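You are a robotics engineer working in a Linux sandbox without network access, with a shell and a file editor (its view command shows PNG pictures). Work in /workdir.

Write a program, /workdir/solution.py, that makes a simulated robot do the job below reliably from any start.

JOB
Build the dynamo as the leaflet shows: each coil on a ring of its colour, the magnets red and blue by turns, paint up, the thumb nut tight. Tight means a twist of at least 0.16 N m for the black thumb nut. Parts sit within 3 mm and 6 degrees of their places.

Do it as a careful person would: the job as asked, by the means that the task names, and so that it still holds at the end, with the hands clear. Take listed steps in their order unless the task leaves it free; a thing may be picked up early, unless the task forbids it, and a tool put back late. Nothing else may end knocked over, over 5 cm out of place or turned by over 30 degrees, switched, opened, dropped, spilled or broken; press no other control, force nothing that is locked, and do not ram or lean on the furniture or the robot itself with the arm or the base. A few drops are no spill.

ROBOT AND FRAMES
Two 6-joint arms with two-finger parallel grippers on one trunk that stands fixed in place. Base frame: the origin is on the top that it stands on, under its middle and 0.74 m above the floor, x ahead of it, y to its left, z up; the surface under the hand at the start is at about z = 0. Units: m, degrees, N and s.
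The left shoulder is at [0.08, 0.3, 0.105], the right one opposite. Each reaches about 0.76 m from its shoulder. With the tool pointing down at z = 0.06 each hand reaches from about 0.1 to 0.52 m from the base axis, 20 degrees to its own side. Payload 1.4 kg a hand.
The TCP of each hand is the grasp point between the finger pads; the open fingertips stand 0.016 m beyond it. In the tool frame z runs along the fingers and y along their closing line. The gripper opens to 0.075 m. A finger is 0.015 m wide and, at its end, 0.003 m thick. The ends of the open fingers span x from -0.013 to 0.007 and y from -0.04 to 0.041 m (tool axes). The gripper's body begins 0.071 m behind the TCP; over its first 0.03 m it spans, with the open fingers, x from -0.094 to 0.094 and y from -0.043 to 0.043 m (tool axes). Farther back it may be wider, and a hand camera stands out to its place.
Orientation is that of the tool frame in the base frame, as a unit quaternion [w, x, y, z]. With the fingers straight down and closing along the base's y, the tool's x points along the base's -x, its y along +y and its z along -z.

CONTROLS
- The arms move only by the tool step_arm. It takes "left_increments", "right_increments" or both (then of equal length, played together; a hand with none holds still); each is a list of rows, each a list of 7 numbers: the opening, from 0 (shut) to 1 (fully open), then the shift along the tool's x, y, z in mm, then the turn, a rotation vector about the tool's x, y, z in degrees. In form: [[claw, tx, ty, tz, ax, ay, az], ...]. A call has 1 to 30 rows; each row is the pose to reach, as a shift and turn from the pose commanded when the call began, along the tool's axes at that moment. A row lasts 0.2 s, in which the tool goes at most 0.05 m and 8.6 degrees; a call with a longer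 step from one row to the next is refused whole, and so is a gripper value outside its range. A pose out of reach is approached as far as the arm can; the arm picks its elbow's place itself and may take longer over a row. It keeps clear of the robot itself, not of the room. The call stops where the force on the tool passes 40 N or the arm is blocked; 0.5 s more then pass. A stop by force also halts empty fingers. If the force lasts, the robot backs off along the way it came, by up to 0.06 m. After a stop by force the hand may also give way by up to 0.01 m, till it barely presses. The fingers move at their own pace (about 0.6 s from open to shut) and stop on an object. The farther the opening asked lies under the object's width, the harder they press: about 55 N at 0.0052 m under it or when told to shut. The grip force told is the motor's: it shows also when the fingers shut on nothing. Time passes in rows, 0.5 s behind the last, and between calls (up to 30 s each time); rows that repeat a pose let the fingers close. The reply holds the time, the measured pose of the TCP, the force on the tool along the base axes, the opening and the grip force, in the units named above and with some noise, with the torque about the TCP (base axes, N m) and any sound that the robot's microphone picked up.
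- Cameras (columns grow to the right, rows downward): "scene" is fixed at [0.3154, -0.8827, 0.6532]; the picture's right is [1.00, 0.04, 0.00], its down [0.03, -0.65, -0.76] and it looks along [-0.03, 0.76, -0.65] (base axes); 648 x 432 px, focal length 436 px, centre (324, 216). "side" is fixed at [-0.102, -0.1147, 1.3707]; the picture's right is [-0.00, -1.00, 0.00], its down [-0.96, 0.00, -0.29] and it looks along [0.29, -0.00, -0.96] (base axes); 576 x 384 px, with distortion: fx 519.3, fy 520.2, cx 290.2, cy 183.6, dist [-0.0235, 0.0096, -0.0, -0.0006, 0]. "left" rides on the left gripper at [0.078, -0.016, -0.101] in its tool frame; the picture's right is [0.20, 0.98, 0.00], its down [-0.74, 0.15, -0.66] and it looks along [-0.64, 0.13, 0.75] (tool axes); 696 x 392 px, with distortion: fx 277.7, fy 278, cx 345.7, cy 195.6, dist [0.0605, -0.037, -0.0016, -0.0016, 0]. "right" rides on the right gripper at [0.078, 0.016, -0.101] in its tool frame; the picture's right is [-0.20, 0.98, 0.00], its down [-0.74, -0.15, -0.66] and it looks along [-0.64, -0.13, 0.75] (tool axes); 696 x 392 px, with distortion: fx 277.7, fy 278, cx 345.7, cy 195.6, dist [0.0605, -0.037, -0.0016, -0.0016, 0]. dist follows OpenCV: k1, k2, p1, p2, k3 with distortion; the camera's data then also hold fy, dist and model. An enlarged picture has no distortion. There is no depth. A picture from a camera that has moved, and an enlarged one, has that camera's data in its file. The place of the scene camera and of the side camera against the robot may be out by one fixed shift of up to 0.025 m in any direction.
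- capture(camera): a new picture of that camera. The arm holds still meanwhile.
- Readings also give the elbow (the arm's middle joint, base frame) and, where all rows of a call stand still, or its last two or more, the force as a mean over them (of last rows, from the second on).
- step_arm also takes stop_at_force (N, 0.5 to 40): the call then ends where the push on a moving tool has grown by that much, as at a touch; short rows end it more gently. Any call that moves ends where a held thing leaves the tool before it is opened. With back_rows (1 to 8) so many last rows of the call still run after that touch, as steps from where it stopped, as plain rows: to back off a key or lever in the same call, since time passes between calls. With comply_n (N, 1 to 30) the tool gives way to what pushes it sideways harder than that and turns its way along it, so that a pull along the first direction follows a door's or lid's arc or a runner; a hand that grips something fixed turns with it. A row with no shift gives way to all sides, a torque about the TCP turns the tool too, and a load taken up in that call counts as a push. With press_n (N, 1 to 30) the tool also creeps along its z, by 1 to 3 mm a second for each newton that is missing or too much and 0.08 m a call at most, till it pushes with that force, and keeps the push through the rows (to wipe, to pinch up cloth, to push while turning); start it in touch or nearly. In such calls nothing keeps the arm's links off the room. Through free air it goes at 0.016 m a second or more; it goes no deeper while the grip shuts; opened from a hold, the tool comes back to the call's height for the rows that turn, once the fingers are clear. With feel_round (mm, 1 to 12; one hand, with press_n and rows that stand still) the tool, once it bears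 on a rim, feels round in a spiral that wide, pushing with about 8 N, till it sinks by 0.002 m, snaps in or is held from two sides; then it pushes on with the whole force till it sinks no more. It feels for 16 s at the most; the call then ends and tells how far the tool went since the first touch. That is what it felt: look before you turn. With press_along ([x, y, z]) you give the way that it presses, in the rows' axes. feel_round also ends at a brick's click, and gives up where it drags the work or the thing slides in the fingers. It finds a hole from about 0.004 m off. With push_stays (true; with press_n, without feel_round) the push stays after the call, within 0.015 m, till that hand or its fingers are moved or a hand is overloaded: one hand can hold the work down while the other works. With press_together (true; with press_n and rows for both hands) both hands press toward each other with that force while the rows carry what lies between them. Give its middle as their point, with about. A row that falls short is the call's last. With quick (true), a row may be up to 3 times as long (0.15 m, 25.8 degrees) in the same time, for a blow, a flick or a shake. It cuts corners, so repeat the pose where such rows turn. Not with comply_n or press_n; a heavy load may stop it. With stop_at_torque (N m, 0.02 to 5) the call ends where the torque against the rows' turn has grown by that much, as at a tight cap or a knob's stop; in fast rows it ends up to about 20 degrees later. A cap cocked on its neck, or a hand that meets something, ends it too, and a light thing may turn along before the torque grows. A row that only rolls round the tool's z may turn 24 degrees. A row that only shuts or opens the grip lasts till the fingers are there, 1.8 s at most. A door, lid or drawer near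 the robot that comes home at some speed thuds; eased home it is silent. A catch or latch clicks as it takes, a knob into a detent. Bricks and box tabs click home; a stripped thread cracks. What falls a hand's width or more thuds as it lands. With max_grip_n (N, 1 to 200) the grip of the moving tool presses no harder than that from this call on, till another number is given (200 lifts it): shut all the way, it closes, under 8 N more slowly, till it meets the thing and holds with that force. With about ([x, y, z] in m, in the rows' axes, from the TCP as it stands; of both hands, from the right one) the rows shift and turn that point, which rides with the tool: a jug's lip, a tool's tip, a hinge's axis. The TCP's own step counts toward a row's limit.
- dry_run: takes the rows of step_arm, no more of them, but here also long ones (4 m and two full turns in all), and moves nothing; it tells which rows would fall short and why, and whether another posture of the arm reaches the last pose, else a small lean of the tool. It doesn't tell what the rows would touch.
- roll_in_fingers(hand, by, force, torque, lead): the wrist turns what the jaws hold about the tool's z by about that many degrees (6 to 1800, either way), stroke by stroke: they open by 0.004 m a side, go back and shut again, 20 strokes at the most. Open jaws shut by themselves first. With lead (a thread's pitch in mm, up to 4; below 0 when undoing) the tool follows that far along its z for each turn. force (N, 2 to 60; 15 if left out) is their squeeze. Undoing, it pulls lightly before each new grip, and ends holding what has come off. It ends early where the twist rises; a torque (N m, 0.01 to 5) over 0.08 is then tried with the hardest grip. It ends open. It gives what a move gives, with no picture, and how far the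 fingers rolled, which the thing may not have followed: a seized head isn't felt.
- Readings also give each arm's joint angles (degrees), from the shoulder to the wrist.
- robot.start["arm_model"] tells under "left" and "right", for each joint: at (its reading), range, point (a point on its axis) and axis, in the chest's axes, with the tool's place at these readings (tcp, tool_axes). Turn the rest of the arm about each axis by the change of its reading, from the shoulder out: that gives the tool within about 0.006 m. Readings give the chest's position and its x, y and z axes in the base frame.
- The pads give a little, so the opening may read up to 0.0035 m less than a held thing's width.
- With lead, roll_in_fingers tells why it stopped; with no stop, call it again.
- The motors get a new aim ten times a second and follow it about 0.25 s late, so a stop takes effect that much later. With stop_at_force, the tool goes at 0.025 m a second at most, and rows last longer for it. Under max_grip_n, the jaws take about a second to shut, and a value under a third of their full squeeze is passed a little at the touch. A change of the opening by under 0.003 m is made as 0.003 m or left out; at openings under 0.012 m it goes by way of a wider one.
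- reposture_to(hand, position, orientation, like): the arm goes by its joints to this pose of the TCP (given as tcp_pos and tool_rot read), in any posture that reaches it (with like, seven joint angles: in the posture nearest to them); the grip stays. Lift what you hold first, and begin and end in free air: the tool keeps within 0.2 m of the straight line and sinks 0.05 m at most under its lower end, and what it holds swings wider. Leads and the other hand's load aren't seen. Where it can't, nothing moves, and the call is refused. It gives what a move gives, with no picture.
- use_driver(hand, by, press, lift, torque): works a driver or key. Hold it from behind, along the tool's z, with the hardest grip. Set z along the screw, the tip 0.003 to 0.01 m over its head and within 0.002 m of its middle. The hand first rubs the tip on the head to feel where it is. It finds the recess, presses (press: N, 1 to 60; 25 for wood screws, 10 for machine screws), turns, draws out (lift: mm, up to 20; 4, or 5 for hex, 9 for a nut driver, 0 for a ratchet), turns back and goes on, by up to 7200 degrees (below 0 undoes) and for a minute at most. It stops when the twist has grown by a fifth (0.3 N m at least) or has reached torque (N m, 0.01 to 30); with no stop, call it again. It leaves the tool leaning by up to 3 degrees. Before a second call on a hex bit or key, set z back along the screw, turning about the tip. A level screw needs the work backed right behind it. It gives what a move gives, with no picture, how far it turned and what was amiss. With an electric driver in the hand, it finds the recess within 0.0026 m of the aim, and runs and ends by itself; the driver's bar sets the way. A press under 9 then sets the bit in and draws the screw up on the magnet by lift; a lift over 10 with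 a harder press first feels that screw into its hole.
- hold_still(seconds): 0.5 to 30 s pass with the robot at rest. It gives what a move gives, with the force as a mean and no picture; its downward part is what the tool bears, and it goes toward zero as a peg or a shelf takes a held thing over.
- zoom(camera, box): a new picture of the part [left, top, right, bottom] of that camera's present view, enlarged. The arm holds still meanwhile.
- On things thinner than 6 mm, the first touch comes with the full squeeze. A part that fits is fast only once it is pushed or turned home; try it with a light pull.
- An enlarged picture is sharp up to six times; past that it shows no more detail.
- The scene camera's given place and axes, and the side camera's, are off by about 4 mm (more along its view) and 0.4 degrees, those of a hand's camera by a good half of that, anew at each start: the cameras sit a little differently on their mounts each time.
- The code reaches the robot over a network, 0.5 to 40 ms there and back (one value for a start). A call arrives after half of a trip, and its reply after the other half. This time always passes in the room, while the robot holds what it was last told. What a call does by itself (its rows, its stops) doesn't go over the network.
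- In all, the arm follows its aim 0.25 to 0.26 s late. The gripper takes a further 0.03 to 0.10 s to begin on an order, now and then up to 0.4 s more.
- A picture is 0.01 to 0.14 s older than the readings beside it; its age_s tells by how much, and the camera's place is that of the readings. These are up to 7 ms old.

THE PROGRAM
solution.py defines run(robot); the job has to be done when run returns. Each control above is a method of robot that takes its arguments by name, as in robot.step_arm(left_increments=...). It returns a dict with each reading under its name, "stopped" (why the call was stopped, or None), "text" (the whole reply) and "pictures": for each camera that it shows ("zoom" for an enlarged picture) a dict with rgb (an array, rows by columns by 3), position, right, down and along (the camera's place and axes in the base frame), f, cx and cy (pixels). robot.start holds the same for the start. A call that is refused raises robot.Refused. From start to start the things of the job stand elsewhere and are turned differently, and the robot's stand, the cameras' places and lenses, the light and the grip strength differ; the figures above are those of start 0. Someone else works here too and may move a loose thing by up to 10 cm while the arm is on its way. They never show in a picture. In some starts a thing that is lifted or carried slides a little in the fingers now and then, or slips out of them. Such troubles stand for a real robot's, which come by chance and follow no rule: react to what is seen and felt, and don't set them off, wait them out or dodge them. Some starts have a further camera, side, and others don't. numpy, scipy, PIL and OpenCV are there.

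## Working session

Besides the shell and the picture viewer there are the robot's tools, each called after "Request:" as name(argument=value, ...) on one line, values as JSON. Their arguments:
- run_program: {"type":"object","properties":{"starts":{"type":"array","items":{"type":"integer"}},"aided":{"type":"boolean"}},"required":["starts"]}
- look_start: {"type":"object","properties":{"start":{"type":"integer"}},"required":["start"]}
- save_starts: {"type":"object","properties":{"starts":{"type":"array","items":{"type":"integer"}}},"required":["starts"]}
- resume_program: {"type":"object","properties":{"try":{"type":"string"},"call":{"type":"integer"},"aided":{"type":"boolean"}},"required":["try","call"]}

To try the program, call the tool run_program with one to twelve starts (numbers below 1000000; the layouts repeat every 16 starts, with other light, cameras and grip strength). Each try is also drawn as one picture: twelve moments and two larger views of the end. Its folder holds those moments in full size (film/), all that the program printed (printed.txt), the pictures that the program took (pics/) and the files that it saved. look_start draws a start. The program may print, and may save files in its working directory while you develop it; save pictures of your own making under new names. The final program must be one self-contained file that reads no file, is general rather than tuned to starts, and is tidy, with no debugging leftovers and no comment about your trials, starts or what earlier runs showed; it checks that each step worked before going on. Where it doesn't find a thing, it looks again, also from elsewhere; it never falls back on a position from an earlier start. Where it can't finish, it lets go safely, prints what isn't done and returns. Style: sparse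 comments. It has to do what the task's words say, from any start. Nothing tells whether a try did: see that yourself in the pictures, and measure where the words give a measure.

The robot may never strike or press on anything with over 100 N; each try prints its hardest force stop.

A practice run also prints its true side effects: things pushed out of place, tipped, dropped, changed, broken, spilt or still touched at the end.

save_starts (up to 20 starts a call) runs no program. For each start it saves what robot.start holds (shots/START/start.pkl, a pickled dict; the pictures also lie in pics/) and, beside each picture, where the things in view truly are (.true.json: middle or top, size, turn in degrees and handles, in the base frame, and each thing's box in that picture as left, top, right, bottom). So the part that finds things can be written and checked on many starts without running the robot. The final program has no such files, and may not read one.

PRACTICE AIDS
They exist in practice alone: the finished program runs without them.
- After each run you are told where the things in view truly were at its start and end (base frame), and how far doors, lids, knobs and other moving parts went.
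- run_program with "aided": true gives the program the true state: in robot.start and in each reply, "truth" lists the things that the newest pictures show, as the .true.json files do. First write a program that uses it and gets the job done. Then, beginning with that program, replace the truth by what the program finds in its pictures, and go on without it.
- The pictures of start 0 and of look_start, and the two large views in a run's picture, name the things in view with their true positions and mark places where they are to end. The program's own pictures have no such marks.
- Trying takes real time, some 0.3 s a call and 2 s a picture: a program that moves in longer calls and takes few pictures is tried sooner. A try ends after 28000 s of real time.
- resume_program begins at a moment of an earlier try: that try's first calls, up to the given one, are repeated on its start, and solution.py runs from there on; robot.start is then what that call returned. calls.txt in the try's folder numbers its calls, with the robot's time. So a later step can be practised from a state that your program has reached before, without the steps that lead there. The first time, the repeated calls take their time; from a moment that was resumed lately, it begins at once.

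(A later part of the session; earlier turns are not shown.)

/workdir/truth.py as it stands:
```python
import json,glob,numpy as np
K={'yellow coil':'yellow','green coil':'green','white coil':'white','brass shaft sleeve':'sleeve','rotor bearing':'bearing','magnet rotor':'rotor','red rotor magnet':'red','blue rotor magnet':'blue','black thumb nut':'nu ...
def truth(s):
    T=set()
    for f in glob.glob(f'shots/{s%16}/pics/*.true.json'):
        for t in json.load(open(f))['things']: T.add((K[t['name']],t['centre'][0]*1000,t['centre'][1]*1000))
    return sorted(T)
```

Request:
run_program(starts=[76,77,78,79,64,65,66,67,68,69,72,73])

```text
start 76: the program ran to its end; ended at 616 s after 460 calls; force stops 0; side effects: none; picture: runs/018_start76/film.png
truly, at the start (base frame, m): yellow coil middle [0.43, 0.087, 0.009], turned -97.0 degrees; green coil middle [0.178, -0.05, 0.009], turned -170.0 degrees; white coil middle [0.35, 0.033, 0.009], turned 155.0 degrees; yellow coil middle [0.142, 0.187, 0.009], turned 112.0 degrees; green coil middle [0.425, 0.019, 0.009], turned 141.0 degrees; white coil middle [0.188, 0.026, 0.009], turned -129.0 degrees; brass shaft sleeve middle [0.38, 0.16, 0.012], turned -32.0 degrees; rotor bearing middle [0.446, -0.102, 0.005], turned 62.0 degrees; magnet rotor middle [0.385, -0.33, 0.013], turned -88.0 degrees; rotor bearing middle [0.371, 0.096, 0.005], turned -174.0 degrees; red rotor magnet middle [0.223, -0.228, 0.008], turned -135.0 degrees; blue rotor magnet middle [0.154, -0.238, 0.008], turned -178.0 degrees; red rotor magnet middle [0.268, -0.342, 0.008], turned -90.0 degrees; blue rotor magnet middle [0.194, -0.354, 0.008], turned -171.0 degrees; black thumb nut middle [0.508, -0.483, 0.008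], turned -2.0 degrees; stator plate middle [0.303, -0.11, 0.037], turned -90.0 degrees
truly, at the end (base frame, m): yellow coil middle [0.276, -0.063, 0.021], turned -126.0 degrees; green coil middle [0.357, -0.11, 0.021], turned 157.0 degrees; white coil middle [0.33, -0.062, 0.021], turned -173.0 degrees; yellow coil middle [0.33, -0.157, 0.021], turned 52.0 degrees; green coil middle [0.249, -0.11, 0.021], turned 114.0 degrees; white coil middle [0.275, -0.157, 0.021], turned -164.0 degrees; brass shaft sleeve middle [0.303, -0.11, 0.024], turned -68.0 degrees; rotor bearing middle [0.303, -0.11, 0.04], turned 33.0 degrees; magnet rotor middle [0.302, -0.11, 0.049], turned -42.0 degrees; rotor bearing middle [0.303, -0.11, 0.059], turned -75.0 degrees; red rotor magnet middle [0.357, -0.107, 0.048], turned -125.0 degrees; blue rotor magnet middle [0.299, -0.055, 0.048], turned -135.0 degrees; red rotor magnet middle [0.248, -0.113, 0.048], turned -32.0 degrees; blue rotor magnet middle [0.305, -0.165, 0.048], turned -127.0 degrees; black thumb nut middle [0.303, -0.11, 0.072], turned -136.0 degrees; stator plate middle [0.303, -0.11, 0.037], turned -90.0 degrees
CRASH TypeError('Job.tighten() takes 2 positional arguments but 3 were given')

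start 77: the program ran to its end; ended at 654 s after 479 calls; force stops 0; side effects: none; picture: runs/018_start77/film.png
truly, at the start (base frame, m): yellow coil middle [0.323, 0.141, 0.009], turned -77.0 degrees; green coil middle [0.15, 0.222, 0.009], turned 138.0 degrees; white coil middle [0.372, 0.199, 0.009], turned 0.0 degrees; yellow coil middle [0.296, 0.4, 0.009], turned -47.0 degrees; green coil middle [0.437, 0.172, 0.009], turned 83.0 degrees; white coil middle [0.285, 0.254, 0.009], turned -95.0 degrees; brass shaft sleeve middle [0.265, 0.153, 0.012], turned 135.0 degrees; rotor bearing middle [0.471, 0.075, 0.005], turned 75.0 degrees; magnet rotor middle [0.406, -0.268, 0.013], turned 71.0 degrees; rotor bearing middle [0.369, 0.315, 0.005], turned 64.0 degrees; red rotor magnet middle [0.219, -0.125, 0.008], turned -82.0 degrees; blue rotor magnet middle [0.24, -0.234, 0.008], turned -48.0 degrees; red rotor magnet middle [0.165, -0.181, 0.008], turned 114.0 degrees; blue rotor magnet middle [0.187, -0.293, 0.008], turned 169.0 degrees; black thumb nut middle [0.371, -0.414, 0.008], turned -158.0 degrees; dynamo leaflet middle [0.609, 0.061, 0.133], turned -88.0 degrees
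truly, at the end (base frame, m): yellow coil middle [0.276, 0.038, 0.021], turned -95.0 degrees; green coil middle [0.249, -0.01, 0.021], turned 120.0 degrees; white coil middle [0.331, 0.038, 0.021], turned 84.0 degrees; yellow coil middle [0.331, -0.057, 0.021], turned -62.0 degrees; green coil middle [0.358, -0.009, 0.021], turned 56.0 degrees; white coil middle [0.276, -0.058, 0.021], turned -142.0 degrees; brass shaft sleeve middle [0.303, -0.011, 0.024], turned 117.0 degrees; rotor bearing middle [0.303, -0.01, 0.04], turned 83.0 degrees; magnet rotor middle [0.303, -0.011, 0.049], turned 117.0 degrees; rotor bearing middle [0.303, -0.01, 0.059], turned 11.0 degrees; red rotor magnet middle [0.354, -0.028, 0.048], turned -85.0 degrees; blue rotor magnet middle [0.319, 0.041, 0.048], turned 60.0 degrees; red rotor magnet middle [0.251, 0.006, 0.048], turned 126.0 degrees; blue rotor magnet middle [0.285, -0.062, 0.048], turned -119.0 degrees; black thumb nut middle [0.303, -0.01, 0.072], turned 174.0 degrees; stator plate middle [0.303, -0.01, 0.037], turned -90.0 degrees
CRASH TypeError('Job.tighten() takes 2 positional arguments but 3 were given')
blue is not where it was.

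start 78: the program ran to its end; ended at 715 s after 524 calls; force stops 0; side effects: none; picture: runs/018_start78/film.png
truly, at the start (base frame, m): yellow coil middle [0.363, 0.17, 0.009], turned 83.0 degrees; green coil middle [0.234, 0.146, 0.009], turned -101.0 degrees; white coil middle [0.444, 0.137, 0.009], turned 117.0 degrees; yellow coil middle [0.313, 0.381, 0.009], turned -36.0 degrees; green coil middle [0.461, 0.252, 0.009], turned -172.0 degrees; white coil middle [0.235, 0.216, 0.009], turned -119.0 degrees; brass shaft sleeve middle [0.145, 0.018, 0.012], turned -37.0 degrees; rotor bearing middle [0.549, 0.372, 0.005], turned 173.0 degrees; magnet rotor middle [0.417, -0.19, 0.013], turned -93.0 degrees; rotor bearing middle [0.217, 0.373, 0.005], turned 176.0 degrees; red rotor magnet middle [0.25, -0.141, 0.008], turned -140.0 degrees; blue rotor magnet middle [0.047, -0.158, 0.008], turned 120.0 degrees; red rotor magnet middle [0.154, -0.197, 0.008], turned 175.0 degrees; blue rotor magnet middle [0.335, -0.403, 0.008], turned -112.0 degrees; black thumb nut middle [0.345, -0.349, 0.008], turned 161.0 degrees; stator plate middle [0.303, -0.01, 0.037], turned -90.0 degrees
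truly, at the end (base frame, m): yellow coil middle [0.276, 0.038, 0.021], turned 55.0 degrees; green coil middle [0.357, -0.01, 0.021], turned -105.0 degrees; white coil middle [0.331, 0.038, 0.021], turned -164.0 degrees; yellow coil middle [0.331, -0.057, 0.021], turned -46.0 degrees; green coil middle [0.248, -0.01, 0.021], turned 136.0 degrees; white coil middle [0.276, -0.057, 0.021], turned -151.0 degrees; brass shaft sleeve middle [0.303, -0.009, 0.024], turned -61.0 degrees; rotor bearing middle [0.303, -0.01, 0.059], turned 83.0 degrees; magnet rotor middle [0.303, -0.01, 0.049], turned -57.0 degrees; rotor bearing middle [0.303, -0.01, 0.04], turned 101.0 degrees; red rotor magnet middle [0.356, -0.021, 0.048], turned -135.0 degrees; blue rotor magnet middle [0.314, 0.044, 0.048], turned 77.0 degrees; red rotor magnet middle [0.249, 0.002, 0.048], turned -174.0 degrees; blue rotor magnet middle [0.291, -0.063, 0.048], turned -43.0 degrees; black thumb nut middle [0.303, -0.01, 0.072], turned 116.0 degrees; stator plate middle [0.303, -0.01, 0.037], turned -90.0 degrees
CRASH TypeError('Job.tighten() takes 2 positional arguments but 3 were given')
bearing is not where it was.

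start 79: the program ran to its end; ended at 691 s after 527 calls; force stops 0; side effects: none; picture: runs/018_start79/film.png
truly, at the start (base frame, m): yellow coil middle [0.357, 0.224, 0.009], turned -84.0 degrees; green coil middle [0.289, 0.151, 0.009], turned -177.0 degrees; white coil middle [0.469, 0.08, 0.009], turned 4.0 degrees; yellow coil middle [0.109, 0.157, 0.009], turned -179.0 degrees; green coil middle [0.447, 0.285, 0.009], turned -37.0 degrees; white coil middle [0.169, 0.202, 0.009], turned -144.0 degrees; brass shaft sleeve middle [0.475, -0.039, 0.012], turned -178.0 degrees; rotor bearing middle [0.4, 0.151, 0.005], turned 10.0 degrees; magnet rotor middle [0.41, -0.226, 0.013], turned -88.0 degrees; rotor bearing middle [0.28, 0.211, 0.005], turned 147.0 degrees; red rotor magnet middle [0.232, -0.147, 0.008], turned -121.0 degrees; blue rotor magnet middle [0.27, -0.212, 0.008], turned -3.0 degrees; red rotor magnet middle [0.181, -0.213, 0.008], turned 155.0 degrees; blue rotor magnet middle [0.159, -0.296, 0.008], turned -136.0 degrees; black thumb nut middle [0.232, -0.48, 0.008], turned -45.0 degrees; stator plate middle [0.303, -0.01, 0.037], turned -90.0 degrees
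truly, at the end (base frame, m): yellow coil middle [0.276, 0.038, 0.021], turned -123.0 degrees; green coil middle [0.358, -0.01, 0.021], turned 169.0 degrees; white coil middle [0.331, 0.038, 0.021], turned -3.0 degrees; yellow coil middle [0.33, -0.057, 0.021], turned -160.0 degrees; green coil middle [0.249, -0.01, 0.021], turned -94.0 degrees; white coil middle [0.276, -0.058, 0.021], turned 179.0 degrees; brass shaft sleeve middle [0.303, -0.009, 0.024], turned -59.0 degrees; rotor bearing middle [0.303, -0.01, 0.04], turned -17.0 degrees; magnet rotor middle [0.303, -0.01, 0.049], turned -48.0 degrees; rotor bearing middle [0.303, -0.01, 0.059], turned 120.0 degrees; red rotor magnet middle [0.357, -0.013, 0.048], turned -117.0 degrees; blue rotor magnet middle [0.306, 0.044, 0.048], turned 79.0 degrees; red rotor magnet middle [0.247, -0.007, 0.048], turned 180.0 degrees; blue rotor magnet middle [0.299, -0.065, 0.048], turned -40.0 degrees; black thumb nut middle [0.303, -0.01, 0.072], turned -39.0 degrees; stator plate middle [0.303, -0.01, 0.037], turned -90.0 degrees
CRASH TypeError('Job.tighten() takes 2 positional arguments but 3 were given')

start 64: the program ran to its end; ended at 617 s after 445 calls; force stops 0; side effects: none; picture: runs/018_start64/film.png
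truly, at the start (base frame, m): yellow coil middle [0.455, 0.011, 0.009], turned -109.0 degrees; green coil middle [0.138, 0.037, 0.009], turned -83.0 degrees; white coil middle [0.326, 0.027, 0.009], turned -138.0 degrees; yellow coil middle [0.25, 0.015, 0.009], turned -117.0 degrees; green coil middle [0.329, 0.281, 0.009], turned 31.0 degrees; white coil middle [0.318, 0.163, 0.009], turned -109.0 degrees; brass shaft sleeve middle [0.438, 0.072, 0.012], turned 59.0 degrees; rotor bearing middle [0.45, -0.062, 0.005], turned 171.0 degrees; magnet rotor middle [0.407, -0.324, 0.013], turned -93.0 degrees; rotor bearing middle [0.384, 0.144, 0.005], turned 4.0 degrees; red rotor magnet middle [0.289, -0.238, 0.008], turned -66.0 degrees; blue rotor magnet middle [0.265, -0.305, 0.008], turned -143.0 degrees; red rotor magnet middle [0.178, -0.18, 0.008], turned 11.0 degrees; blue rotor magnet middle [0.278, -0.402, 0.008], turned 86.0 degrees; black thumb nut middle [0.311, -0.54, 0.008], turned -101.0 degrees; stator plate middle [0.303, -0.11, 0.037], turned -90.0 degrees
truly, at the end (base frame, m): yellow coil middle [0.331, -0.157, 0.021], turned -109.0 degrees; green coil middle [0.358, -0.109, 0.021], turned -128.0 degrees; white coil middle [0.33, -0.062, 0.021], turned -108.0 degrees; yellow coil middle [0.275, -0.063, 0.021], turned -37.0 degrees; green coil middle [0.249, -0.11, 0.021], turned -40.0 degrees; white coil middle [0.276, -0.157, 0.021], turned -146.0 degrees; brass shaft sleeve middle [0.303, -0.11, 0.024], turned 32.0 degrees; rotor bearing middle [0.303, -0.11, 0.04], turned 128.0 degrees; magnet rotor middle [0.303, -0.11, 0.049], turned -49.0 degrees; rotor bearing middle [0.303, -0.11, 0.059], turned -43.0 degrees; red rotor magnet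 middle [0.357, -0.114, 0.048], turned -49.0 degrees; blue rotor magnet middle [0.307, -0.056, 0.048], turned -96.0 degrees; red rotor magnet middle [0.248, -0.106, 0.048], turned 13.0 degrees; blue rotor magnet middle [0.298, -0.165, 0.048], turned 161.0 degrees; black thumb nut middle [0.303, -0.11, 0.072], turned -121.0 degrees; stator plate middle [0.303, -0.11, 0.037], turned -90.0 degrees
CRASH TypeError('Job.tighten() takes 2 positional arguments but 3 were given')

start 65: the program ran to its end; ended at 654 s after 511 calls; force stops 0; side effects: none; picture: runs/018_start65/film.png
truly, at the start (base frame, m): yellow coil middle [0.415, 0.022, 0.009], turned 95.0 degrees; green coil middle [0.076, -0.08, 0.009], turned -87.0 degrees; white coil middle [0.286, -0.057, 0.009], turned 102.0 degrees; yellow coil middle [0.307, 0.146, 0.009], turned 68.0 degrees; green coil middle [0.379, 0.158, 0.009], turned 134.0 degrees; white coil middle [0.157, -0.062, 0.009], turned 100.0 degrees; brass shaft sleeve middle [0.21, 0.005, 0.012], turned 74.0 degrees; rotor bearing middle [0.503, 0.092, 0.005], turned 106.0 degrees; magnet rotor middle [0.402, -0.419, 0.013], turned 22.0 degrees; rotor bearing middle [0.478, 0.022, 0.005], turned 3.0 degrees; red rotor magnet middle [0.179, -0.283, 0.008], turned -132.0 degrees; blue rotor magnet middle [0.152, -0.367, 0.008], turned -174.0 degrees; red rotor magnet middle [0.205, -0.432, 0.008], turned -122.0 degrees; blue rotor magnet middle [0.246, -0.517, 0.008], turned 40.0 degrees; black thumb nut middle [0.269, -0.449, 0.008], turned -79.0 degrees; stator plate middle [0.303, -0.21, 0.037], turned -90.0 degrees
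truly, at the end (base frame, m): yellow coil middle [0.276, -0.163, 0.021], turned 14.0 degrees; green coil middle [0.358, -0.21, 0.021], turned -118.0 degrees; white coil middle [0.33, -0.163, 0.021], turned 132.0 degrees; yellow coil middle [0.331, -0.257, 0.021], turned 7.0 degrees; green coil middle [0.249, -0.21, 0.021], turned 78.0 degrees; white coil middle [0.276, -0.257, 0.021], turned 33.0 degrees; brass shaft sleeve middle [0.303, -0.21, 0.024], turned 32.0 degrees; rotor bearing middle [0.303, -0.21, 0.059], turned 60.0 degrees; magnet rotor middle [0.303, -0.211, 0.049], turned 62.0 degrees; rotor bearing middle [0.303, -0.21, 0.04], turned -154.0 degrees; red rotor magnet middle [0.356, -0.194, 0.048], turned -89.0 degrees; blue rotor magnet middle [0.287, -0.158, 0.048], turned -43.0 degrees; red rotor magnet middle [0.251, -0.227, 0.048], turned -57.0 degrees; blue rotor magnet middle [0.32, -0.263, 0.048], turned 97.0 degrees; black thumb nut middle [0.303, -0.21, 0.072], turned -127.0 degrees; stator plate middle [0.303, -0.21, 0.037], turned -90.0 degrees
CRASH TypeError('Job.tighten() takes 2 positional arguments but 3 were given')
red slipped out of the finge

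start 66: the program ran to its end; ended at 634 s after 516 calls; force stops 0; side effects: none; picture: runs/018_start66/film.png
truly, at the start (base frame, m): yellow coil middle [0.306, 0.261, 0.009], turned -94.0 degrees; green coil middle [0.128, 0.127, 0.009], turned -74.0 degrees; white coil middle [0.344, 0.176, 0.009], turned -111.0 degrees; yellow coil middle [0.33, 0.395, 0.009], turned 99.0 degrees; green coil middle [0.208, 0.392, 0.009], turned -68.0 degrees; white coil middle [0.199, 0.251, 0.009], turned 13.0 degrees; brass shaft sleeve middle [0.285, 0.199, 0.012], turned 160.0 degrees; rotor bearing middle [0.418, 0.202, 0.005], turned 69.0 degrees; magnet rotor middle [0.357, -0.144, 0.013], turned -172.0 degrees; rotor bearing middle [0.428, 0.325, 0.005], turned -172.0 degrees; red rotor magnet middle [0.077, 0.018, 0.008], turned -24.0 degrees; blue rotor magnet middle [0.039, -0.154, 0.008], turned 140.0 degrees; red rotor magnet middle [0.141, -0.165, 0.008], turned 174.0 degrees; blue rotor magnet middle [0.224, -0.232, 0.008], turned -154.0 degrees; black thumb nut middle [0.364, -0.319, 0.008], turned 155.0 degrees; dynamo leaflet middle [0.566, 0.132, 0.133], turned -90.0 degrees
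truly, at the end (base frame, m): yellow coil middle [0.226, 0.088, 0.021], turned -137.0 degrees; green coil middle [0.308, 0.039, 0.021], turned -54.0 degrees; white coil middle [0.28, 0.087, 0.021], turned -131.0 degrees; yellow coil middle [0.281, -0.007, 0.021], turned 84.0 degrees; green coil middle [0.199, 0.04, 0.021], turned -161.0 degrees; white coil middle [0.226, -0.008, 0.021], turned -41.0 degrees; brass shaft sleeve middle [0.253, 0.04, 0.024], turned 131.0 degrees; rotor bearing middle [0.253, 0.04, 0.04], turned 92.0 degrees; magnet rotor middle [0.253, 0.039, 0.049], turned -138.0 degrees; rotor bearing middle [0.253, 0.04, 0.059], turned 64.0 degrees; red rotor magnet middle [0.308, 0.037, 0.048], turned -34.0 degrees; blue rotor magnet middle [0.25, -0.015, 0.048], turned 121.0 degrees; red rotor magnet middle [0.198, 0.042, 0.048], turned -163.0 degrees; blue rotor magnet middle [0.255, 0.095, 0.048], turned -42.0 degrees; black thumb nut middle [0.253, 0.04, 0.072], turned 138.0 degrees; stator plate middle [0.253, 0.04, 0.037], turned -90.0 degrees
CRASH TypeError('Job.tighten() takes 2 positional arguments but 3 were given')

start 67: the program ran to its end; ended at 644 s after 496 calls; force stops 0; side effects: none; picture: runs/018_start67/film.png
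truly, at the start (base frame, m): yellow coil middle [0.433, 0.118, 0.009], turned -109.0 degrees; green coil middle [0.256, 0.087, 0.009], turned -14.0 degrees; white coil middle [0.466, 0.017, 0.009], turned -63.0 degrees; yellow coil middle [0.117, 0.141, 0.009], turned 3.0 degrees; green coil middle [0.33, 0.063, 0.009], turned -94.0 degrees; white coil middle [0.171, -0.03, 0.009], turned -149.0 degrees; brass shaft sleeve middle [0.402, 0.206, 0.012], turned 147.0 degrees; rotor bearing middle [0.464, 0.18, 0.005], turned -40.0 degrees; magnet rotor middle [0.393, -0.375, 0.013], turned 176.0 degrees; rotor bearing middle [0.322, 0.141, 0.005], turned 51.0 degrees; red rotor magnet middle [0.162, -0.106, 0.008], turned -74.0 degrees; blue rotor magnet middle [0.263, -0.276, 0.008], turned -80.0 degrees; red rotor magnet middle [0.061, -0.153, 0.008], turned 38.0 degrees; blue rotor magnet middle [0.192, -0.423, 0.008], turned -165.0 degrees; black thumb nut middle [0.441, -0.5, 0.008], turned -18.0 degrees; stator plate middle [0.303, -0.11, 0.037], turned -90.0 degrees
truly, at the end (base frame, m): yellow coil middle [0.276, -0.062, 0.021], turned -130.0 degrees; green coil middle [0.249, -0.11, 0.021], turned -34.0 degrees; white coil middle [0.276, -0.158, 0.021], turned -93.0 degrees; yellow coil middle [0.33, -0.157, 0.021], turned -11.0 degrees; green coil middle [0.358, -0.109, 0.021], turned -55.0 degrees; white coil middle [0.33, -0.062, 0.021], turned -135.0 degrees; brass shaft sleeve middle [0.303, -0.11, 0.024], turned 102.0 degrees; rotor bearing middle [0.303, -0.11, 0.059], turned -90.0 degrees; magnet rotor middle [0.303, -0.11, 0.049], turned -133.0 degrees; rotor bearing middle [0.303, -0.11, 0.04], turned 6.0 degrees; red rotor magnet middle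 [0.357, -0.108, 0.048], turned -101.0 degrees; blue rotor magnet middle [0.301, -0.055, 0.048], turned -41.0 degrees; red rotor magnet middle [0.248, -0.111, 0.048], turned -4.0 degrees; blue rotor magnet middle [0.304, -0.165, 0.048], turned -65.0 degrees; black thumb nut middle [0.303, -0.11, 0.072], turned -54.0 degrees; stator plate middle [0.303, -0.11, 0.037], turned -90.0 degrees
CRASH TypeError('Job.tighten() takes 2 positional arguments but 3 were given')

start 68: the program ran to its end; ended at 635 s after 476 calls; force stops 0; side effects: none; picture: runs/018_start68/film.png
truly, at the start (base frame, m): yellow coil middle [0.319, 0.317, 0.009], turned -89.0 degrees; green coil middle [0.174, 0.134, 0.009], turned -94.0 degrees; white coil middle [0.448, 0.179, 0.009], turned 55.0 degrees; yellow coil middle [0.222, 0.365, 0.009], turned 63.0 degrees; green coil middle [0.403, 0.378, 0.009], turned -98.0 degrees; white coil middle [0.24, 0.268, 0.009], turned 51.0 degrees; brass shaft sleeve middle [0.142, 0.397, 0.012], turned -95.0 degrees; rotor bearing middle [0.58, 0.365, 0.005], turned 88.0 degrees; magnet rotor middle [0.392, -0.103, 0.013], turned -97.0 degrees; rotor bearing middle [0.444, 0.035, 0.005], turned -175.0 degrees; red rotor magnet middle [0.134, 0.008, 0.008], turned -71.0 degrees; blue rotor magnet middle [0.275, -0.159, 0.008], turned -19.0 degrees; red rotor magnet middle [0.194, -0.091, 0.008], turned -16.0 degrees; blue rotor magnet middle [0.238, -0.258, 0.008], turned 150.0 degrees; black thumb nut middle [0.31, -0.351, 0.008], turned 8.0 degrees; stator plate middle [0.303, 0.09, 0.037], turned -90.0 degrees
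truly, at the end (base frame, m): yellow coil middle [0.276, 0.137, 0.021], turned -127.0 degrees; green coil middle [0.358, 0.09, 0.021], turned -76.0 degrees; white coil middle [0.331, 0.137, 0.021], turned 51.0 degrees; yellow coil middle [0.331, 0.043, 0.021], turned 51.0 degrees; green coil middle [0.249, 0.09, 0.021], turned -157.0 degrees; white coil middle [0.276, 0.043, 0.021], turned 13.0 degrees; rotor bearing middle [0.303, 0.09, 0.059], turned 43.0 degrees; magnet rotor middle [0.303, 0.091, 0.049], turned -67.0 degrees; rotor bearing middle [0.303, 0.09, 0.04], turned -78.0 degrees; red rotor magnet middle [0.354, 0.07, 0.048], turned -31.0 degrees; blue rotor magnet middle [0.324, 0.142, 0.048], turned 42.0 degrees; red rotor magnet middle [0.252, 0.111, 0.048], turned 15.0 degrees; blue rotor magnet middle [0.282, 0.04, 0.048], turned -165.0 degrees; black thumb nut middle [0.303, 0.09, 0.072], turned 10.0 degrees; stator plate middle [0.303, 0.09, 0.037], turned -90.0 degrees; stripped gear middle [0.158, -0.62, 0.013], turned -90.0 degrees
CRASH TypeError('Job.tighten() takes 2 positional arguments but 3 were given')

start 69: the program ran to its end; ended at 645 s after 535 calls; force stops 0; side effects: none; picture: runs/018_start69/film.png
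truly, at the start (base frame, m): yellow coil middle [0.369, 0.324, 0.009], turned -140.0 degrees; green coil middle [0.122, 0.148, 0.009], turned -160.0 degrees; white coil middle [0.405, 0.258, 0.009], turned -104.0 degrees; yellow coil middle [0.192, 0.44, 0.009], turned 118.0 degrees; green coil middle [0.342, 0.392, 0.009], turned 162.0 degrees; white coil middle [0.179, 0.326, 0.009], turned -134.0 degrees; brass shaft sleeve middle [0.526, 0.369, 0.012], turned -125.0 degrees; rotor bearing middle [0.455, 0.168, 0.005], turned 63.0 degrees; magnet rotor middle [0.378, -0.149, 0.013], turned -91.0 degrees; rotor bearing middle [0.395, 0.476, 0.005], turned 73.0 degrees; red rotor magnet middle [0.205, -0.025, 0.008], turned -79.0 degrees; blue rotor magnet middle [0.188, -0.134, 0.008], turned -56.0 degrees; red rotor magnet middle [0.101, -0.026, 0.008], turned -41.0 degrees; blue rotor magnet middle [0.117, -0.222, 0.008], turned 117.0 degrees; black thumb nut middle [0.256, -0.26, 0.008], turned -91.0 degrees; stator plate middle [0.303, 0.09, 0.037], turned -90.0 degrees
truly, at the end (base frame, m): yellow coil middle [0.276, 0.138, 0.021], turned 177.0 degrees; green coil middle [0.357, 0.09, 0.021], turned -125.0 degrees; white coil middle [0.33, 0.138, 0.021], turned -19.0 degrees; yellow coil middle [0.331, 0.043, 0.021], turned 27.0 degrees; green coil middle [0.249, 0.09, 0.021], turned 95.0 degrees; white coil middle [0.276, 0.043, 0.021], turned 126.0 degrees; brass shaft sleeve middle [0.303, 0.09, 0.024], turned 117.0 degrees; rotor bearing middle [0.303, 0.09, 0.04], turned 81.0 degrees; magnet rotor middle [0.303, 0.09, 0.049], turned -59.0 degrees; rotor bearing middle [0.303, 0.09, 0.059], turned 1.0 degrees; red rotor magnet middle [0.356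, 0.077, 0.048], turned -48.0 degrees; blue rotor magnet middle [0.317, 0.143, 0.048], turned -4.0 degrees; red rotor magnet middle [0.251, 0.103, 0.048], turned -5.0 degrees; blue rotor magnet middle [0.29, 0.037, 0.048], turned 156.0 degrees; black thumb nut middle [0.303, 0.09, 0.072], turned -120.0 degrees; stator plate middle [0.303, 0.09, 0.037], turned -90.0 degrees
CRASH TypeError('Job.tighten() takes 2 positional arguments but 3 were given')
red slipped out of the finge

start 72: the program ran to its end; ended at 619 s after 463 calls; force stops 0; side effects: none; picture: runs/018_start72/film.png
truly, at the start (base frame, m): yellow coil middle [0.366, 0.239, 0.009], turned -44.0 degrees; green coil middle [0.284, 0.132, 0.009], turned -121.0 degrees; white coil middle [0.442, 0.048, 0.009], turned -144.0 degrees; yellow coil middle [0.189, 0.374, 0.009], turned 57.0 degrees; green coil middle [0.508, 0.189, 0.009], turned 82.0 degrees; white coil middle [0.157, 0.199, 0.009], turned -29.0 degrees; brass shaft sleeve middle [0.418, 0.315, 0.012], turned -7.0 degrees; rotor bearing middle [0.428, 0.377, 0.005], turned 38.0 degrees; magnet rotor middle [0.405, -0.231, 0.013], turned -97.0 degrees; rotor bearing middle [0.098, 0.047, 0.005], turned -139.0 degrees; red rotor magnet middle [0.138, -0.07, 0.008], turned -94.0 degrees; blue rotor magnet middle [0.051, -0.1, 0.008], turned -94.0 degrees; red rotor magnet middle [0.217, -0.135, 0.008], turned -146.0 degrees; blue rotor magnet middle [0.34, -0.412, 0.008], turned 66.0 degrees; black thumb nut middle [0.404, -0.381, 0.008], turned -77.0 degrees; dynamo leaflet middle [0.605, -0.077, 0.133], turned -90.0 degrees
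truly, at the end (base frame, m): yellow coil middle [0.276, 0.038, 0.021], turned -84.0 degrees; green coil middle [0.358, -0.01, 0.021], turned -130.0 degrees; white coil middle [0.33, 0.038, 0.021], turned -145.0 degrees; yellow coil middle [0.33, -0.057, 0.021], turned 23.0 degrees; green coil middle [0.248, -0.01, 0.021], turned -133.0 degrees; white coil middle [0.276, -0.057, 0.021], turned -62.0 degrees; brass shaft sleeve middle [0.303, -0.01, 0.024], turned -61.0 degrees; rotor bearing middle [0.303, -0.01, 0.059], turned -29.0 degrees; magnet rotor middle [0.303, -0.01, 0.049], turned -57.0 degrees; rotor bearing middle [0.303, -0.01, 0.04], turned -175.0 degrees; red rotor magnet middle [0.25, 0.002, 0.048], turned -63.0 degrees; blue rotor magnet middle [0.315, 0.044, 0.048], turned -47.0 degrees; red rotor magnet middle [0.357, -0.02, 0.048], turned -150.0 degrees; blue rotor magnet middle [0.292, -0.063, 0.048], turned 138.0 degrees; black thumb nut middle [0.303, -0.01, 0.072], turned -111.0 degrees; stator plate middle [0.303, -0.01, 0.037], turned -90.0 degrees
CRASH TypeError('Job.tighten() takes 2 positional arguments but 3 were given')

start 73: the program ran to its end; ended at 689 s after 592 calls; force stops 0; side effects: none; picture: runs/018_start73/film.png
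truly, at the start (base frame, m): yellow coil middle [0.374, 0.13, 0.009], turned -70.0 degrees; green coil middle [0.245, 0.02, 0.009], turned -94.0 degrees; white coil middle [0.304, 0.054, 0.009], turned 16.0 degrees; yellow coil middle [0.138, 0.249, 0.009], turned -123.0 degrees; green coil middle [0.275, 0.127, 0.009], turned -147.0 degrees; white coil middle [0.195, 0.149, 0.009], turned 163.0 degrees; brass shaft sleeve middle [0.401, 0.028, 0.012], turned -180.0 degrees; rotor bearing middle [0.118, 0.017, 0.005], turned -9.0 degrees; magnet rotor middle [0.364, -0.291, 0.013], turned -94.0 degrees; rotor bearing middle [0.387, -0.08, 0.005], turned -55.0 degrees; red rotor magnet middle [0.054, -0.155, 0.008], turned 122.0 degrees; blue rotor magnet middle [0.153, -0.407, 0.008], turned 55.0 degrees; red rotor magnet middle [0.211, -0.353, 0.008], turned 44.0 degrees; blue rotor magnet middle [0.34, -0.425, 0.008], turned -46.0 degrees; black thumb nut middle [0.418, -0.525, 0.008], turned 41.0 degrees; dynamo leaflet middle [0.57, -0.114, 0.133], turned -89.0 degrees
truly, at the end (base frame, m): yellow coil middle [0.226, -0.062, 0.021], turned -117.0 degrees; green coil middle [0.307, -0.109, 0.021], turned -117.0 degrees; white coil middle [0.28, -0.063, 0.021], turned 37.0 degrees; yellow coil middle [0.28, -0.157, 0.021], turned 145.0 degrees; green coil middle [0.198, -0.11, 0.021], turned 178.0 degrees; white coil middle [0.225, -0.157, 0.021], turned 121.0 degrees; brass shaft sleeve middle [0.253, -0.11, 0.024], turned 111.0 degrees; rotor bearing middle [0.253, -0.11, 0.059], turned -40.0 degrees; magnet rotor middle [0.252, -0.11, 0.049], turned -40.0 degrees; rotor bearing middle [0.253, -0.11, 0.04], turned -46.0 degrees; red rotor magnet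 middle [0.307, -0.105, 0.048], turned 77.0 degrees; blue rotor magnet middle [0.248, -0.055, 0.048], turned -173.0 degrees; red rotor magnet middle [0.198, -0.114, 0.048], turned 124.0 degrees; blue rotor magnet middle [0.256, -0.164, 0.048], turned 38.0 degrees; black thumb nut middle [0.253, -0.11, 0.072], turned 22.0 degrees; stator plate middle [0.253, -0.11, 0.037], turned -90.0 degrees
CRASH TypeError('Job.tighten() takes 2 positional arguments but 3 were given')
rotor is not where it was.
```

```bash
cd /workdir; for d in runs/018_*; do s=${d#runs/}; echo "$s: fast strokes $(grep -c "stop_at_torque': 0.08" $d/log.txt), stops $(grep "stop_at_torque': 0.08" $d/log.txt | grep -c stopped); $(grep -h '>> screw_down' $d/log.txt | sed 's/.*) //' | tr '\n' ' ') tamps $(grep -c '>> tamp' $d/log.txt) push_in $(grep -c '>> push_in' $d/log.txt) handover $(grep -c '>> hand_over' $d/log.txt) examine $(grep -c '>> examine' $d/log.txt) refused $(grep -c REFUSED $d/log.txt)"; grep -h PRINT $d/log.txt; done; grep -h "stop_at_torque': 0.08" runs/018_*/log.txt | grep stopped | sed 's/.*T \[/T [/' | cut -c1-60; cat runs/018_start76/printed.txt | head
```

```text
018_start64: fast strokes 12, stops 1; 8.25  tamps 1 push_in 15 handover 1 examine 0 refused 0
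018_start65: fast strokes 12, stops 1; 8.75  tamps 1 push_in 15 handover 3 examine 1 refused 0
[320] PRINT Trying again: the red slipped out of the fingers.
018_start66: fast strokes 12, stops 1; 7.50  tamps 1 push_in 15 handover 1 examine 0 refused 0
018_start67: fast strokes 12, stops 1; 7.75  tamps 1 push_in 15 handover 2 examine 0 refused 0
018_start68: fast strokes 12, stops 1; 10.50  tamps 0 push_in 15 handover 3 examine 0 refused 0
018_start69: fast strokes 12, stops 1; 10.00  tamps 0 push_in 15 handover 1 examine 1 refused 0
[281] PRINT Trying again: the red slipped out of the fingers.
018_start72: fast strokes 12, stops 1; 8.25  tamps 0 push_in 15 handover 0 examine 0 refused 0
018_start73: fast strokes 12, stops 1; 9.00  tamps 0 push_in 15 handover 1 examine 1 refused 0
[320] PRINT Trying again: the rotor is not where it was.
018_start76: fast strokes 12, stops 1; 8.75  tamps 0 push_in 15 handover 1 examine 0 refused 0
018_start77: fast strokes 12, stops 1; 8.50  tamps 0 push_in 15 handover 0 examine 1 refused 0
[309] PRINT Trying again: the blue is not where it was.
018_start78: fast strokes 12, stops 1; 8.00  tamps 0 push_in 15 handover 1 examine 1 refused 0
[265] PRINT Trying again: the bearing is not where it was.
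018_start79: fast strokes 12, stops 1; 8.25  tamps 0 push_in 15 handover 0 examine 0 refused 0
T [-0.01 -0.09 -0.17] t 607.4 stopped in row 13 (right hand)
T [ 0.02 -0.02 -0.08] t 643.8 stopped in row 15 (right hand)
T [ 0.02  0.03 -0.09] t 624.4 stopped in row 13 (left hand):
T [ 0.   -0.06 -0.18] t 634.0 stopped in row 13 (right hand)
T [-0.04  0.04 -0.12] t 626.1 stopped in row 12 (left hand):
T [-0.01  0.07 -0.05] t 636.0 stopped in row 14 (left hand):
T [-0.02 -0.02 -0.09] t 608.2 stopped in row 12 (right hand)
T [-0.03 -0.03 -0.12] t 678.8 stopped in row 12 (right hand)
T [ 0.03 -0.01 -0.1 ] t 605.1 stopped in row 14 (right hand)
T [-0.06 -0.07 -0.09] t 643.3 stopped in row 18 (right hand)
T [-0.02 -0.03 -0.11] t 703.9 stopped in row 14 (right hand)
T [ 0.   -0.02 -0.08] t 679.2 stopped in row 14 (right hand)
CRASH TypeError('Job.tighten() takes 2 positional arguments but 3 were given')
```

```bash
cd /workdir && for d in runs/01[0358]_* runs/017_*; do s=${d#runs/}; [ -f $d/log.txt ] || continue; grep -n "left the tool" $d/log.txt | while IFS=: read n rest; do prev=$(sed -n "$((n-3)),$((n-1))p" $d/log.txt | grep -c SLIP); [ $prev = 0 ] && { echo "== $s"; head -$n $d/log.txt | grep close_look | tail -1 | cut -c1-70; echo "$rest" | sed 's/  */ /g' | cut -c1-200; tail -n +$n $d/log.txt | grep -E "close_look|turn_over" | head -1 | cut -c1-80; }; done; done 2>&1 | head -90; cat fake.py | head -70
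```

```text
== 013_start29
[327] << close_look right nut@[ 378.7 -414.8   -2.3] fit([ 378.29 -414
[338] step r 18 [ 0. -2.08 1.44 0.98 0.84 0.83 -129.91] -> [314.8 7.3 86.7] F [-1.8 0.5 1.4] w 0.0 t 385.1 stopped in row 10 (right hand): the held thing left the tool; the commanded pose is now the m
== 013_start9
[85] << close_look right white@[287.4  55.    0.6] fit([287.35  54.94 
[91] step r 6 [ 0. 110.48 -45.63 -47.41 0.65 0.49 -21.55] -> [270.8 -46.8 61.6] F [-1.3 -1.1 0. ] w 4.8 t 170.4 stopped in row 6 (right hand): the held thing left the tool; the commanded pose is now t
[103] << close_look right white@[179.9 151.4   1.8] fit([179.77 151.43   3.86] t
== 015_start38
[31] << close_look left green@[299.6 120.2  -0. ] fit([299.56 120.25  
[36] step l 7 [ 0. -130.35 -70.61 -40.28 0.79 -0.74 9.13] -> [355.4 -17.8 65.7] F [-4.2 5.2 -1.4] w 0.0 t 58.1 stopped in row 7 (left hand): the held thing left the tool; the commanded pose is now the
[80] !! close_look Trouble the green is not where it was fit([339.94  85.23   5.
== 015_start42
[130] << close_look left green@[109.3 159.6   2.1] fit([109.62 157.89 
[135] step l 11 [ 0. -50.44 211.62 -36.2 -0.79 0.33 -9.71] -> [223.2 129. 52.5] F [-1.7 1.9 -1.1] w 18.1 t 173.9 stopped in row 7 (left hand): the held thing left the tool; the commanded pose is now t
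[154] << close_look left green@[170.5 149.5   0.7] fit([170.74 149.19   1.02] ti
== 015_start48
[53] << close_look right green@[140.3  42.3   2.5] fit([139.94  40.43 
[59] step r 10 [ 0. 102.97 -243.9 -42.4 0.86 -0.01 44.21] -> [297.9 -30.6 56.1] F [-2. -2. -1.4] w 9.9 t 99.2 stopped in row 7 (right hand): the held thing left the tool; the commanded pose is now the
[69] << close_look right green@[231.2  37.6   0.5] fit([231.08  37.38   0.93] ti
== 015_start48
[69] << close_look right green@[231.2  37.6   0.5] fit([231.08  37.38 
[74] step r 9 [ 0. 106.3 -163.01 -43.39 0.44 -0.24 40.64] -> [300.4 -19.8 52.9] F [-0.8 0. -0.2] w 0.0 t 116.9 stopped in row 5 (right hand): the held thing left the tool; the commanded pose is now th
[85] << close_look right green@[249.5  27.3   0.1] fit([249.46  27.25   0.16] ti
== 018_start65
[315] << close_look right red@[ 205.3 -435.5    1.6] fit([ 205.77 -435
[320] step r 12 [ 0. 110.14 184.99 -45.59 -0.7 5.59 -64.74] -> [ 263.3 -311.6 61.8] F [-0.7 -0.8 -0.5] w 2.2 t 351.6 stopped in row 8 (right hand): the held thing left the tool; the commanded pose is 
[331] << close_look right red@[ 254.6 -372.6    0.1] fit([ 254.66 -372.58    0.1
== 018_start69
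[276] << close_look left red@[195.8 -27.2   0.5] fit([195.88 -27.3    
[281] step l 8 [ 0. 38.31 185.65 -54.05 -1.32 0.75 -29.56] -> [281.2 8.7 81.6] F [0.9 0.4 0.9] w 0.0 t 305.8 stopped in row 5 (left hand): the held thing left the tool; the commanded pose is now the m
[292] << close_look left red@[220.7 -21.4   0.2] fit([220.7  -21.44   0.4 ] tilt
== 017_start52
[135] << close_look left white@[250.5 262.3  -0.1] fit([250.43 262.32 
[140] step l 11 [ 0. -121.6 -185.08 -44.04 -1.29 0.21 39.07] -> [290.9 174.3 68.8] F [-0.1 0.1 -0.1] w 20.1 t 184.3 stopped in row 6 (left hand): the held thing left the tool; the commanded pose is no
[151] << close_look left white@[279.1 240.4   0. ] fit([279.09 240.4    0.03] ti
== 017_start52
[363] << close_look left bearing@[594.8 353.4  -1.3] fit([594.32 353.2
[368] step l 10 [ 0. 137.23 13.27 -56.46 -0.47 0.14 -2.63] -> [554.3 366. 81.6] F [-3.8 -0.3 -0.7] w 3.7 t 489.9 stopped in row 5 (left hand): the held thing left the tool; the commanded pose is now t
[376] << close_look left bearing@[597.7 358.7  -0.6] fit([597.43 358.64  -1.25] 
== 017_start52
[519] << close_look left nut@[196.2 -80.9   0.4] fit([196.17 -80.94   
[1441] step l 23 [ 0. 3.48 -4.62 1.95 0.06 0.29 160.36] {'stop_at_torque': 0.08} -> [338.8 74.8 93.2] F [-1.4 3.7 -1. ] w 9.0 T [0.04 0.01 0.04] t 2514.4 stopped in row 22 (left hand): the held thing 
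== 017_start52
[519] << close_look left nut@[196.2 -80.9   0.4] fit([196.17 -80.94   
[1465] step l 23 [ 0. 4.05 -4.62 0.9 -0.29 0.67 160.17] {'stop_at_torque': 0.08} -> [339.7 71.9 94.6] F [ 2.2 -2. 1.9] w 0.0 T [ 0.07 0.01 -0.03] t 2572.1 stopped in row 22 (left hand): the held thing
== 017_start53
[197] << close_look left yellow@[182.  440.9   0.9] fit([182.31 441.22
[203] step l 17 [ 0. 207.75 -378.86 -55.06 4.15 -0.74 92.63] -> [255.7 427. 48.9] F [-0.5 -0.5 0.1] w 18.4 t 232.8 stopped in row 5 (left hand): the held thing left the tool; the commanded pose is now
[217] << close_look left yellow@[185.3 441.9   1.1] fit([185.57 442.18   1.46] t
== 017_start54
[175] << close_look left sleeve@[460.4   5.3  -1.3] fit([460.18   5.44
[181] step l 20 [ 0. 61.56 144.95 -90.75 0.41 0.98 126.5 ] -> [414. -19.6 54. ] F [ 1.5 -1.1 0.9] w 0.8 t 219.6 stopped in row 8 (left hand): the held thing left the tool; the commanded pose is now th
[193] << close_look right sleeve@[425.7  -0.1  -0.8] fit([426.09  -0.04  -1.69] 
== 017_start54
[193] << close_look right sleeve@[425.7  -0.1  -0.8] fit([426.09  -0.0
[199] step r 15 [ 0. 94.13 -88.5 -76.65 0.7 0.26 -91.65] -> [348.9 -2. 88.3] F [-0.3 0.1 0.3] w 0.0 t 243.8 stopped in row 10 (right hand): the held thing left the tool; the commanded pose is now the 
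[223] >> turn_over sleeve@[442.9  29.4  11.5]
== 017_start56
[51] << close_look left green@[407.3  67.5  -0.8] fit([407.98  67.17  
[57] step l 6 [ 0. 1.66 -102.08 -38.22 0.46 0.55 13.5 ] -> [357.4 -14.3 61.3] F [ 2.8 -2.6 1.3] w 0.0 t 94.2 stopped in row 6 (left hand): the held thing left the tool; the commanded pose is now the m
[82] >> turn_over green@[383.4   7.5  10.8]
== 017_start56
[51] << close_look left green@[407.3  67.5  -0.8] fit([407.98  67.17  
[90] step l 13 [ 0. 99.23 52.45 -45.22 19.23 6.65 80.23] -> [366.7 14.9 65.1] F [-1.2 0.7 -0.1] w 10.7 t 165.0 stopped in row 5 (left hand): the held thing left the tool; the commanded pose is now the
[106] >> turn_over green@[383.4   9.2  10.8]
== 017_start56
[138] << close_look left white@[435.4  39.1  -0.9] fit([435.44  39.23 
[143] step l 6 [ 0. 70.24 89.21 -40. -0.58 0.62 -8.63] -> [328.7 36.9 63.4] F [-0.5 0.3 0.1] w 14.5 t 244.7 stopped in row 6 (left hand): the held thing left the tool; the commanded pose is now the me
[355] << close_look left white@[151.5 199.2   0.5] fit([152.67 198.22   1.6 ] ti
== 017_start56
[1024] << close_look right nut@[ 391.6 -390.2   -2.4] fit([ 391.04 -39
[1149] step r 23 [ 0. 2.62 -0.22 -2.12 1.18 -0.34 160.06] {'stop_at_torque': 0.08} -> [318.7 4.8 88.9] F [ 0.8 -0.3 0.1] w 0.8 T [ 0.01 -0.04 0. ] t 1903.6 stopped in row 19 (right hand): the held thi
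== 017_start56
[1024] << close_look right nut@[ 391.6 -390.2   -2.4] fit([ 391.04 -39
[1155] step r 23 [ 0. 2.79 -0.56 -1.57 1.19 -0.2 159.95] {'stop_at_torque': 0.08} -> [311.8 8.6 88.4] F [ 1.4 -0.3 -1.4] w 10.5 T [ 0.04 -0.13 -0.01] t 1915.9 stopped in row 16 (right hand): the held 
== 017_start56
[1024] << close_look right nut@[ 391.6 -390.2   -2.4] fit([ 391.04 -39
[1161] step r 23 [ 0. 2.58 -0.61 -1.26 1.2 -0.06 159.93] {'stop_at_torque': 0.08} -> [315.4 -14.6 87.8] F [-0.1 -0.7 0.2] w 0.0 T [ 0. -0.05 0.01] t 1930.8 stopped in row 23 (right hand): the held thi
== 017_start56
[1024] << close_look right nut@[ 391.6 -390.2   -2.4] fit([ 391.04 -39
[1167] step r 23 [ 0. 2.88 -0.67 -1.74 1. -0.19 160.22] {'stop_at_torque': 0.08} -> [318.6 -9.7 88. ] F [0.3 0.1 0.1] w 0.0 T [-0.02 0. -0.02] t 1946.8 stopped in row 23 (right hand): the held thing l
== 017_start56
[1024] << close_look right nut@[ 391.6 -390.2   -2.4] fit([ 391.04 -39
[1179] step r 23 [ 0. 2.83 -1.03 -0.6 1.15 -0.16 160.18] {'stop_at_torque': 0.08} -> [315.3 -14.4 87.5] F [0.4 0.5 0.9] w 0.0 T [-0.07 -0.03 -0.02] t 1979.2 stopped in row 23 (right hand): the held th
== 017_start56
[1024] << close_look right nut@[ 391.6 -390.2   -2.4] fit([ 391.04 -39
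[1185] step r 23 [ 0. 2.45 -0.8 -1.94 1.3 -0.2 160.33] {'stop_at_torque': 0.08} -> [314.3 2.2 90.4] F [3.5 2.5 2.2] w 17.5 T [-0.01 0.02 0.01] t 1993.5 stopped in row 18 (right hand): the held thing l
== 017_start56
[1024] << close_look right nut@[ 391.6 -390.2   -2.4] fit([ 391.04 -39
[1277] step r 23 [ 0. 2.32 -0.68 -0.67 1.04 -0.03 160.19] {'stop_at_torque': 0.08} -> [315.9 -11.8 87. ] F [4. 1.8 1.6] w 1.5 T [-0.07 0. 0.02] t 2163.5 stopped in row 23 (right hand): the held thing 
# kinematic stand-in (no pictures) to catch coding errors in planning
from V import *
import V,pickle,sys,time
from truth import truth
np.set_printoptions(precision=1,suppress=True,linewidth=200)
class Fake:
    def __init__(s,n): s.start=pickle.load(open(f'shots/{n}/start.pkl','rb')); s.r=dict(s.start); s.rows=0
    def step_arm(s,**k):
        h='left' if 'left_increments' in k else 'right'; rows=np.array(k[h+'_increments']); assert len(rows)<=30
        w,x,y,z=s.r[h+'_tool_rot']; T=frame(np.array(s.r[h+'_tcp_pos'])*1000,Rotation.from_quat([x,y,z,w]).as_matrix()); prev=np.eye(4)
        for r in rows:
            P=frame(r[1:4],turn(np.radians(r[4:]))); D=inverse(prev)@P; prev=P
            assert np.linalg.norm(D[:3,3])<50 and np.degrees(np.linalg.norm(turn_of(D)))<8.6 and 0<=r[0]<=1
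            W=apply(T@P,hand_points(round(max(r[0]*75,s.held*1000)))); a=np.clip(((W[:,0]-s.leaf[0])*.58+W[:,2]*.81),0,326); Q=np.stack([s.leaf[0]+a*.58,np.clip(W[:,1],s.leaf[1]-210,s.leaf[1]+210),a*.81],1)
            s.clear=min(s.clear,(round(np.linalg.norm(W-Q,axis=1).min()),s.what))
        T=T@P; q=Rotation.from_matrix(T[:3,:3]).as_quat(); s.r=dict(s.r); s.rows+=len(rows)+2.5
        s.r[h+'_tcp_pos']=T[:3,3]/1000; s.r[h+'_tool_rot']=[q[3],*q[:3]]; s.r[h+'_grip_width']=max(r[0]*.075,s.held); s.n+='stop_at_torque' in k; s.r['stopped']='torque' if 'stop_at_torque' in k and s.n>13 else None; return s.r
    held=n=0
    class Refused(Exception): pass
    def dry_run(s,**k): return {'text':''}
    def roll_in_fingers(s,**k): return s.r
LEAF={0:(515,-105),1:(523,-154),2:(470,132),3:(514,-111),4:(530,40),5:(516,130),6:(523,35),7:(466,-26),8:(509,-77),9:(474,-114),10:(500,-15),11:(509,-90),12:(508,-89),13:(513,61),14:(525,-35),15:(520,-40)}
STAT={2:(253,40),8:(303,-10),9:(253,-110),13:(303,-10)}
for n in map(int,sys.argv[1:]):
    R=Fake(n); J=Job(R); T=truth(n); t0=time.time()
    if n==1: T.append(('white',286,-57))
    S=[t[1:] for t in T if t[0]=='stator'] or [STAT[n]]
    J.bench.stator=Part('stator',frame((*S[0],0))); J.bench.parts=[Part(k,frame((x,y,0))) for k,x,y in T if k in STOCK]
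    lx,ly=LEAF[n]; J.bench.front[:]=lx+190; J.bench.front[abs(MAP_Y-ly)<214]=lx; R.leaf=(lx,ly); R.clear=(999,); R.what=''
    J.survey=lambda:None; J.recover=lambda k:None; J.ring_votes=np.eye(3)[[1,2,0,1,2,0]]; J.right.tips_found=J.left.tips_found=True
    def cl(a,p): R.held=HOLDS[p.kind].width/1000; return True
    J.close_look=cl; J.look_in_hand=lambda a:None; J.sight=lambda a,p,*r:p.pose; J.see_in_seat=lambda *a:np.eye(4)
    out=[]; pk=J.pick
    def pick(a,p,lean,roll): out.append(f'{p.kind[:3]}:{a.name[0]}{lean}'); R.what=f'{p.kind}{p.place[:2].round()}'; pk(a,p,lean,roll)
    J.pick=pick
    try: J.build(); J.clear_hands()
    except (GiveUp,Trouble) as e: out.append(repr(e))
    print(n,R.clear,f'{time.time()-t0:.0f}s sim {R.rows*.2:.0f}s',' '.join(out))
```

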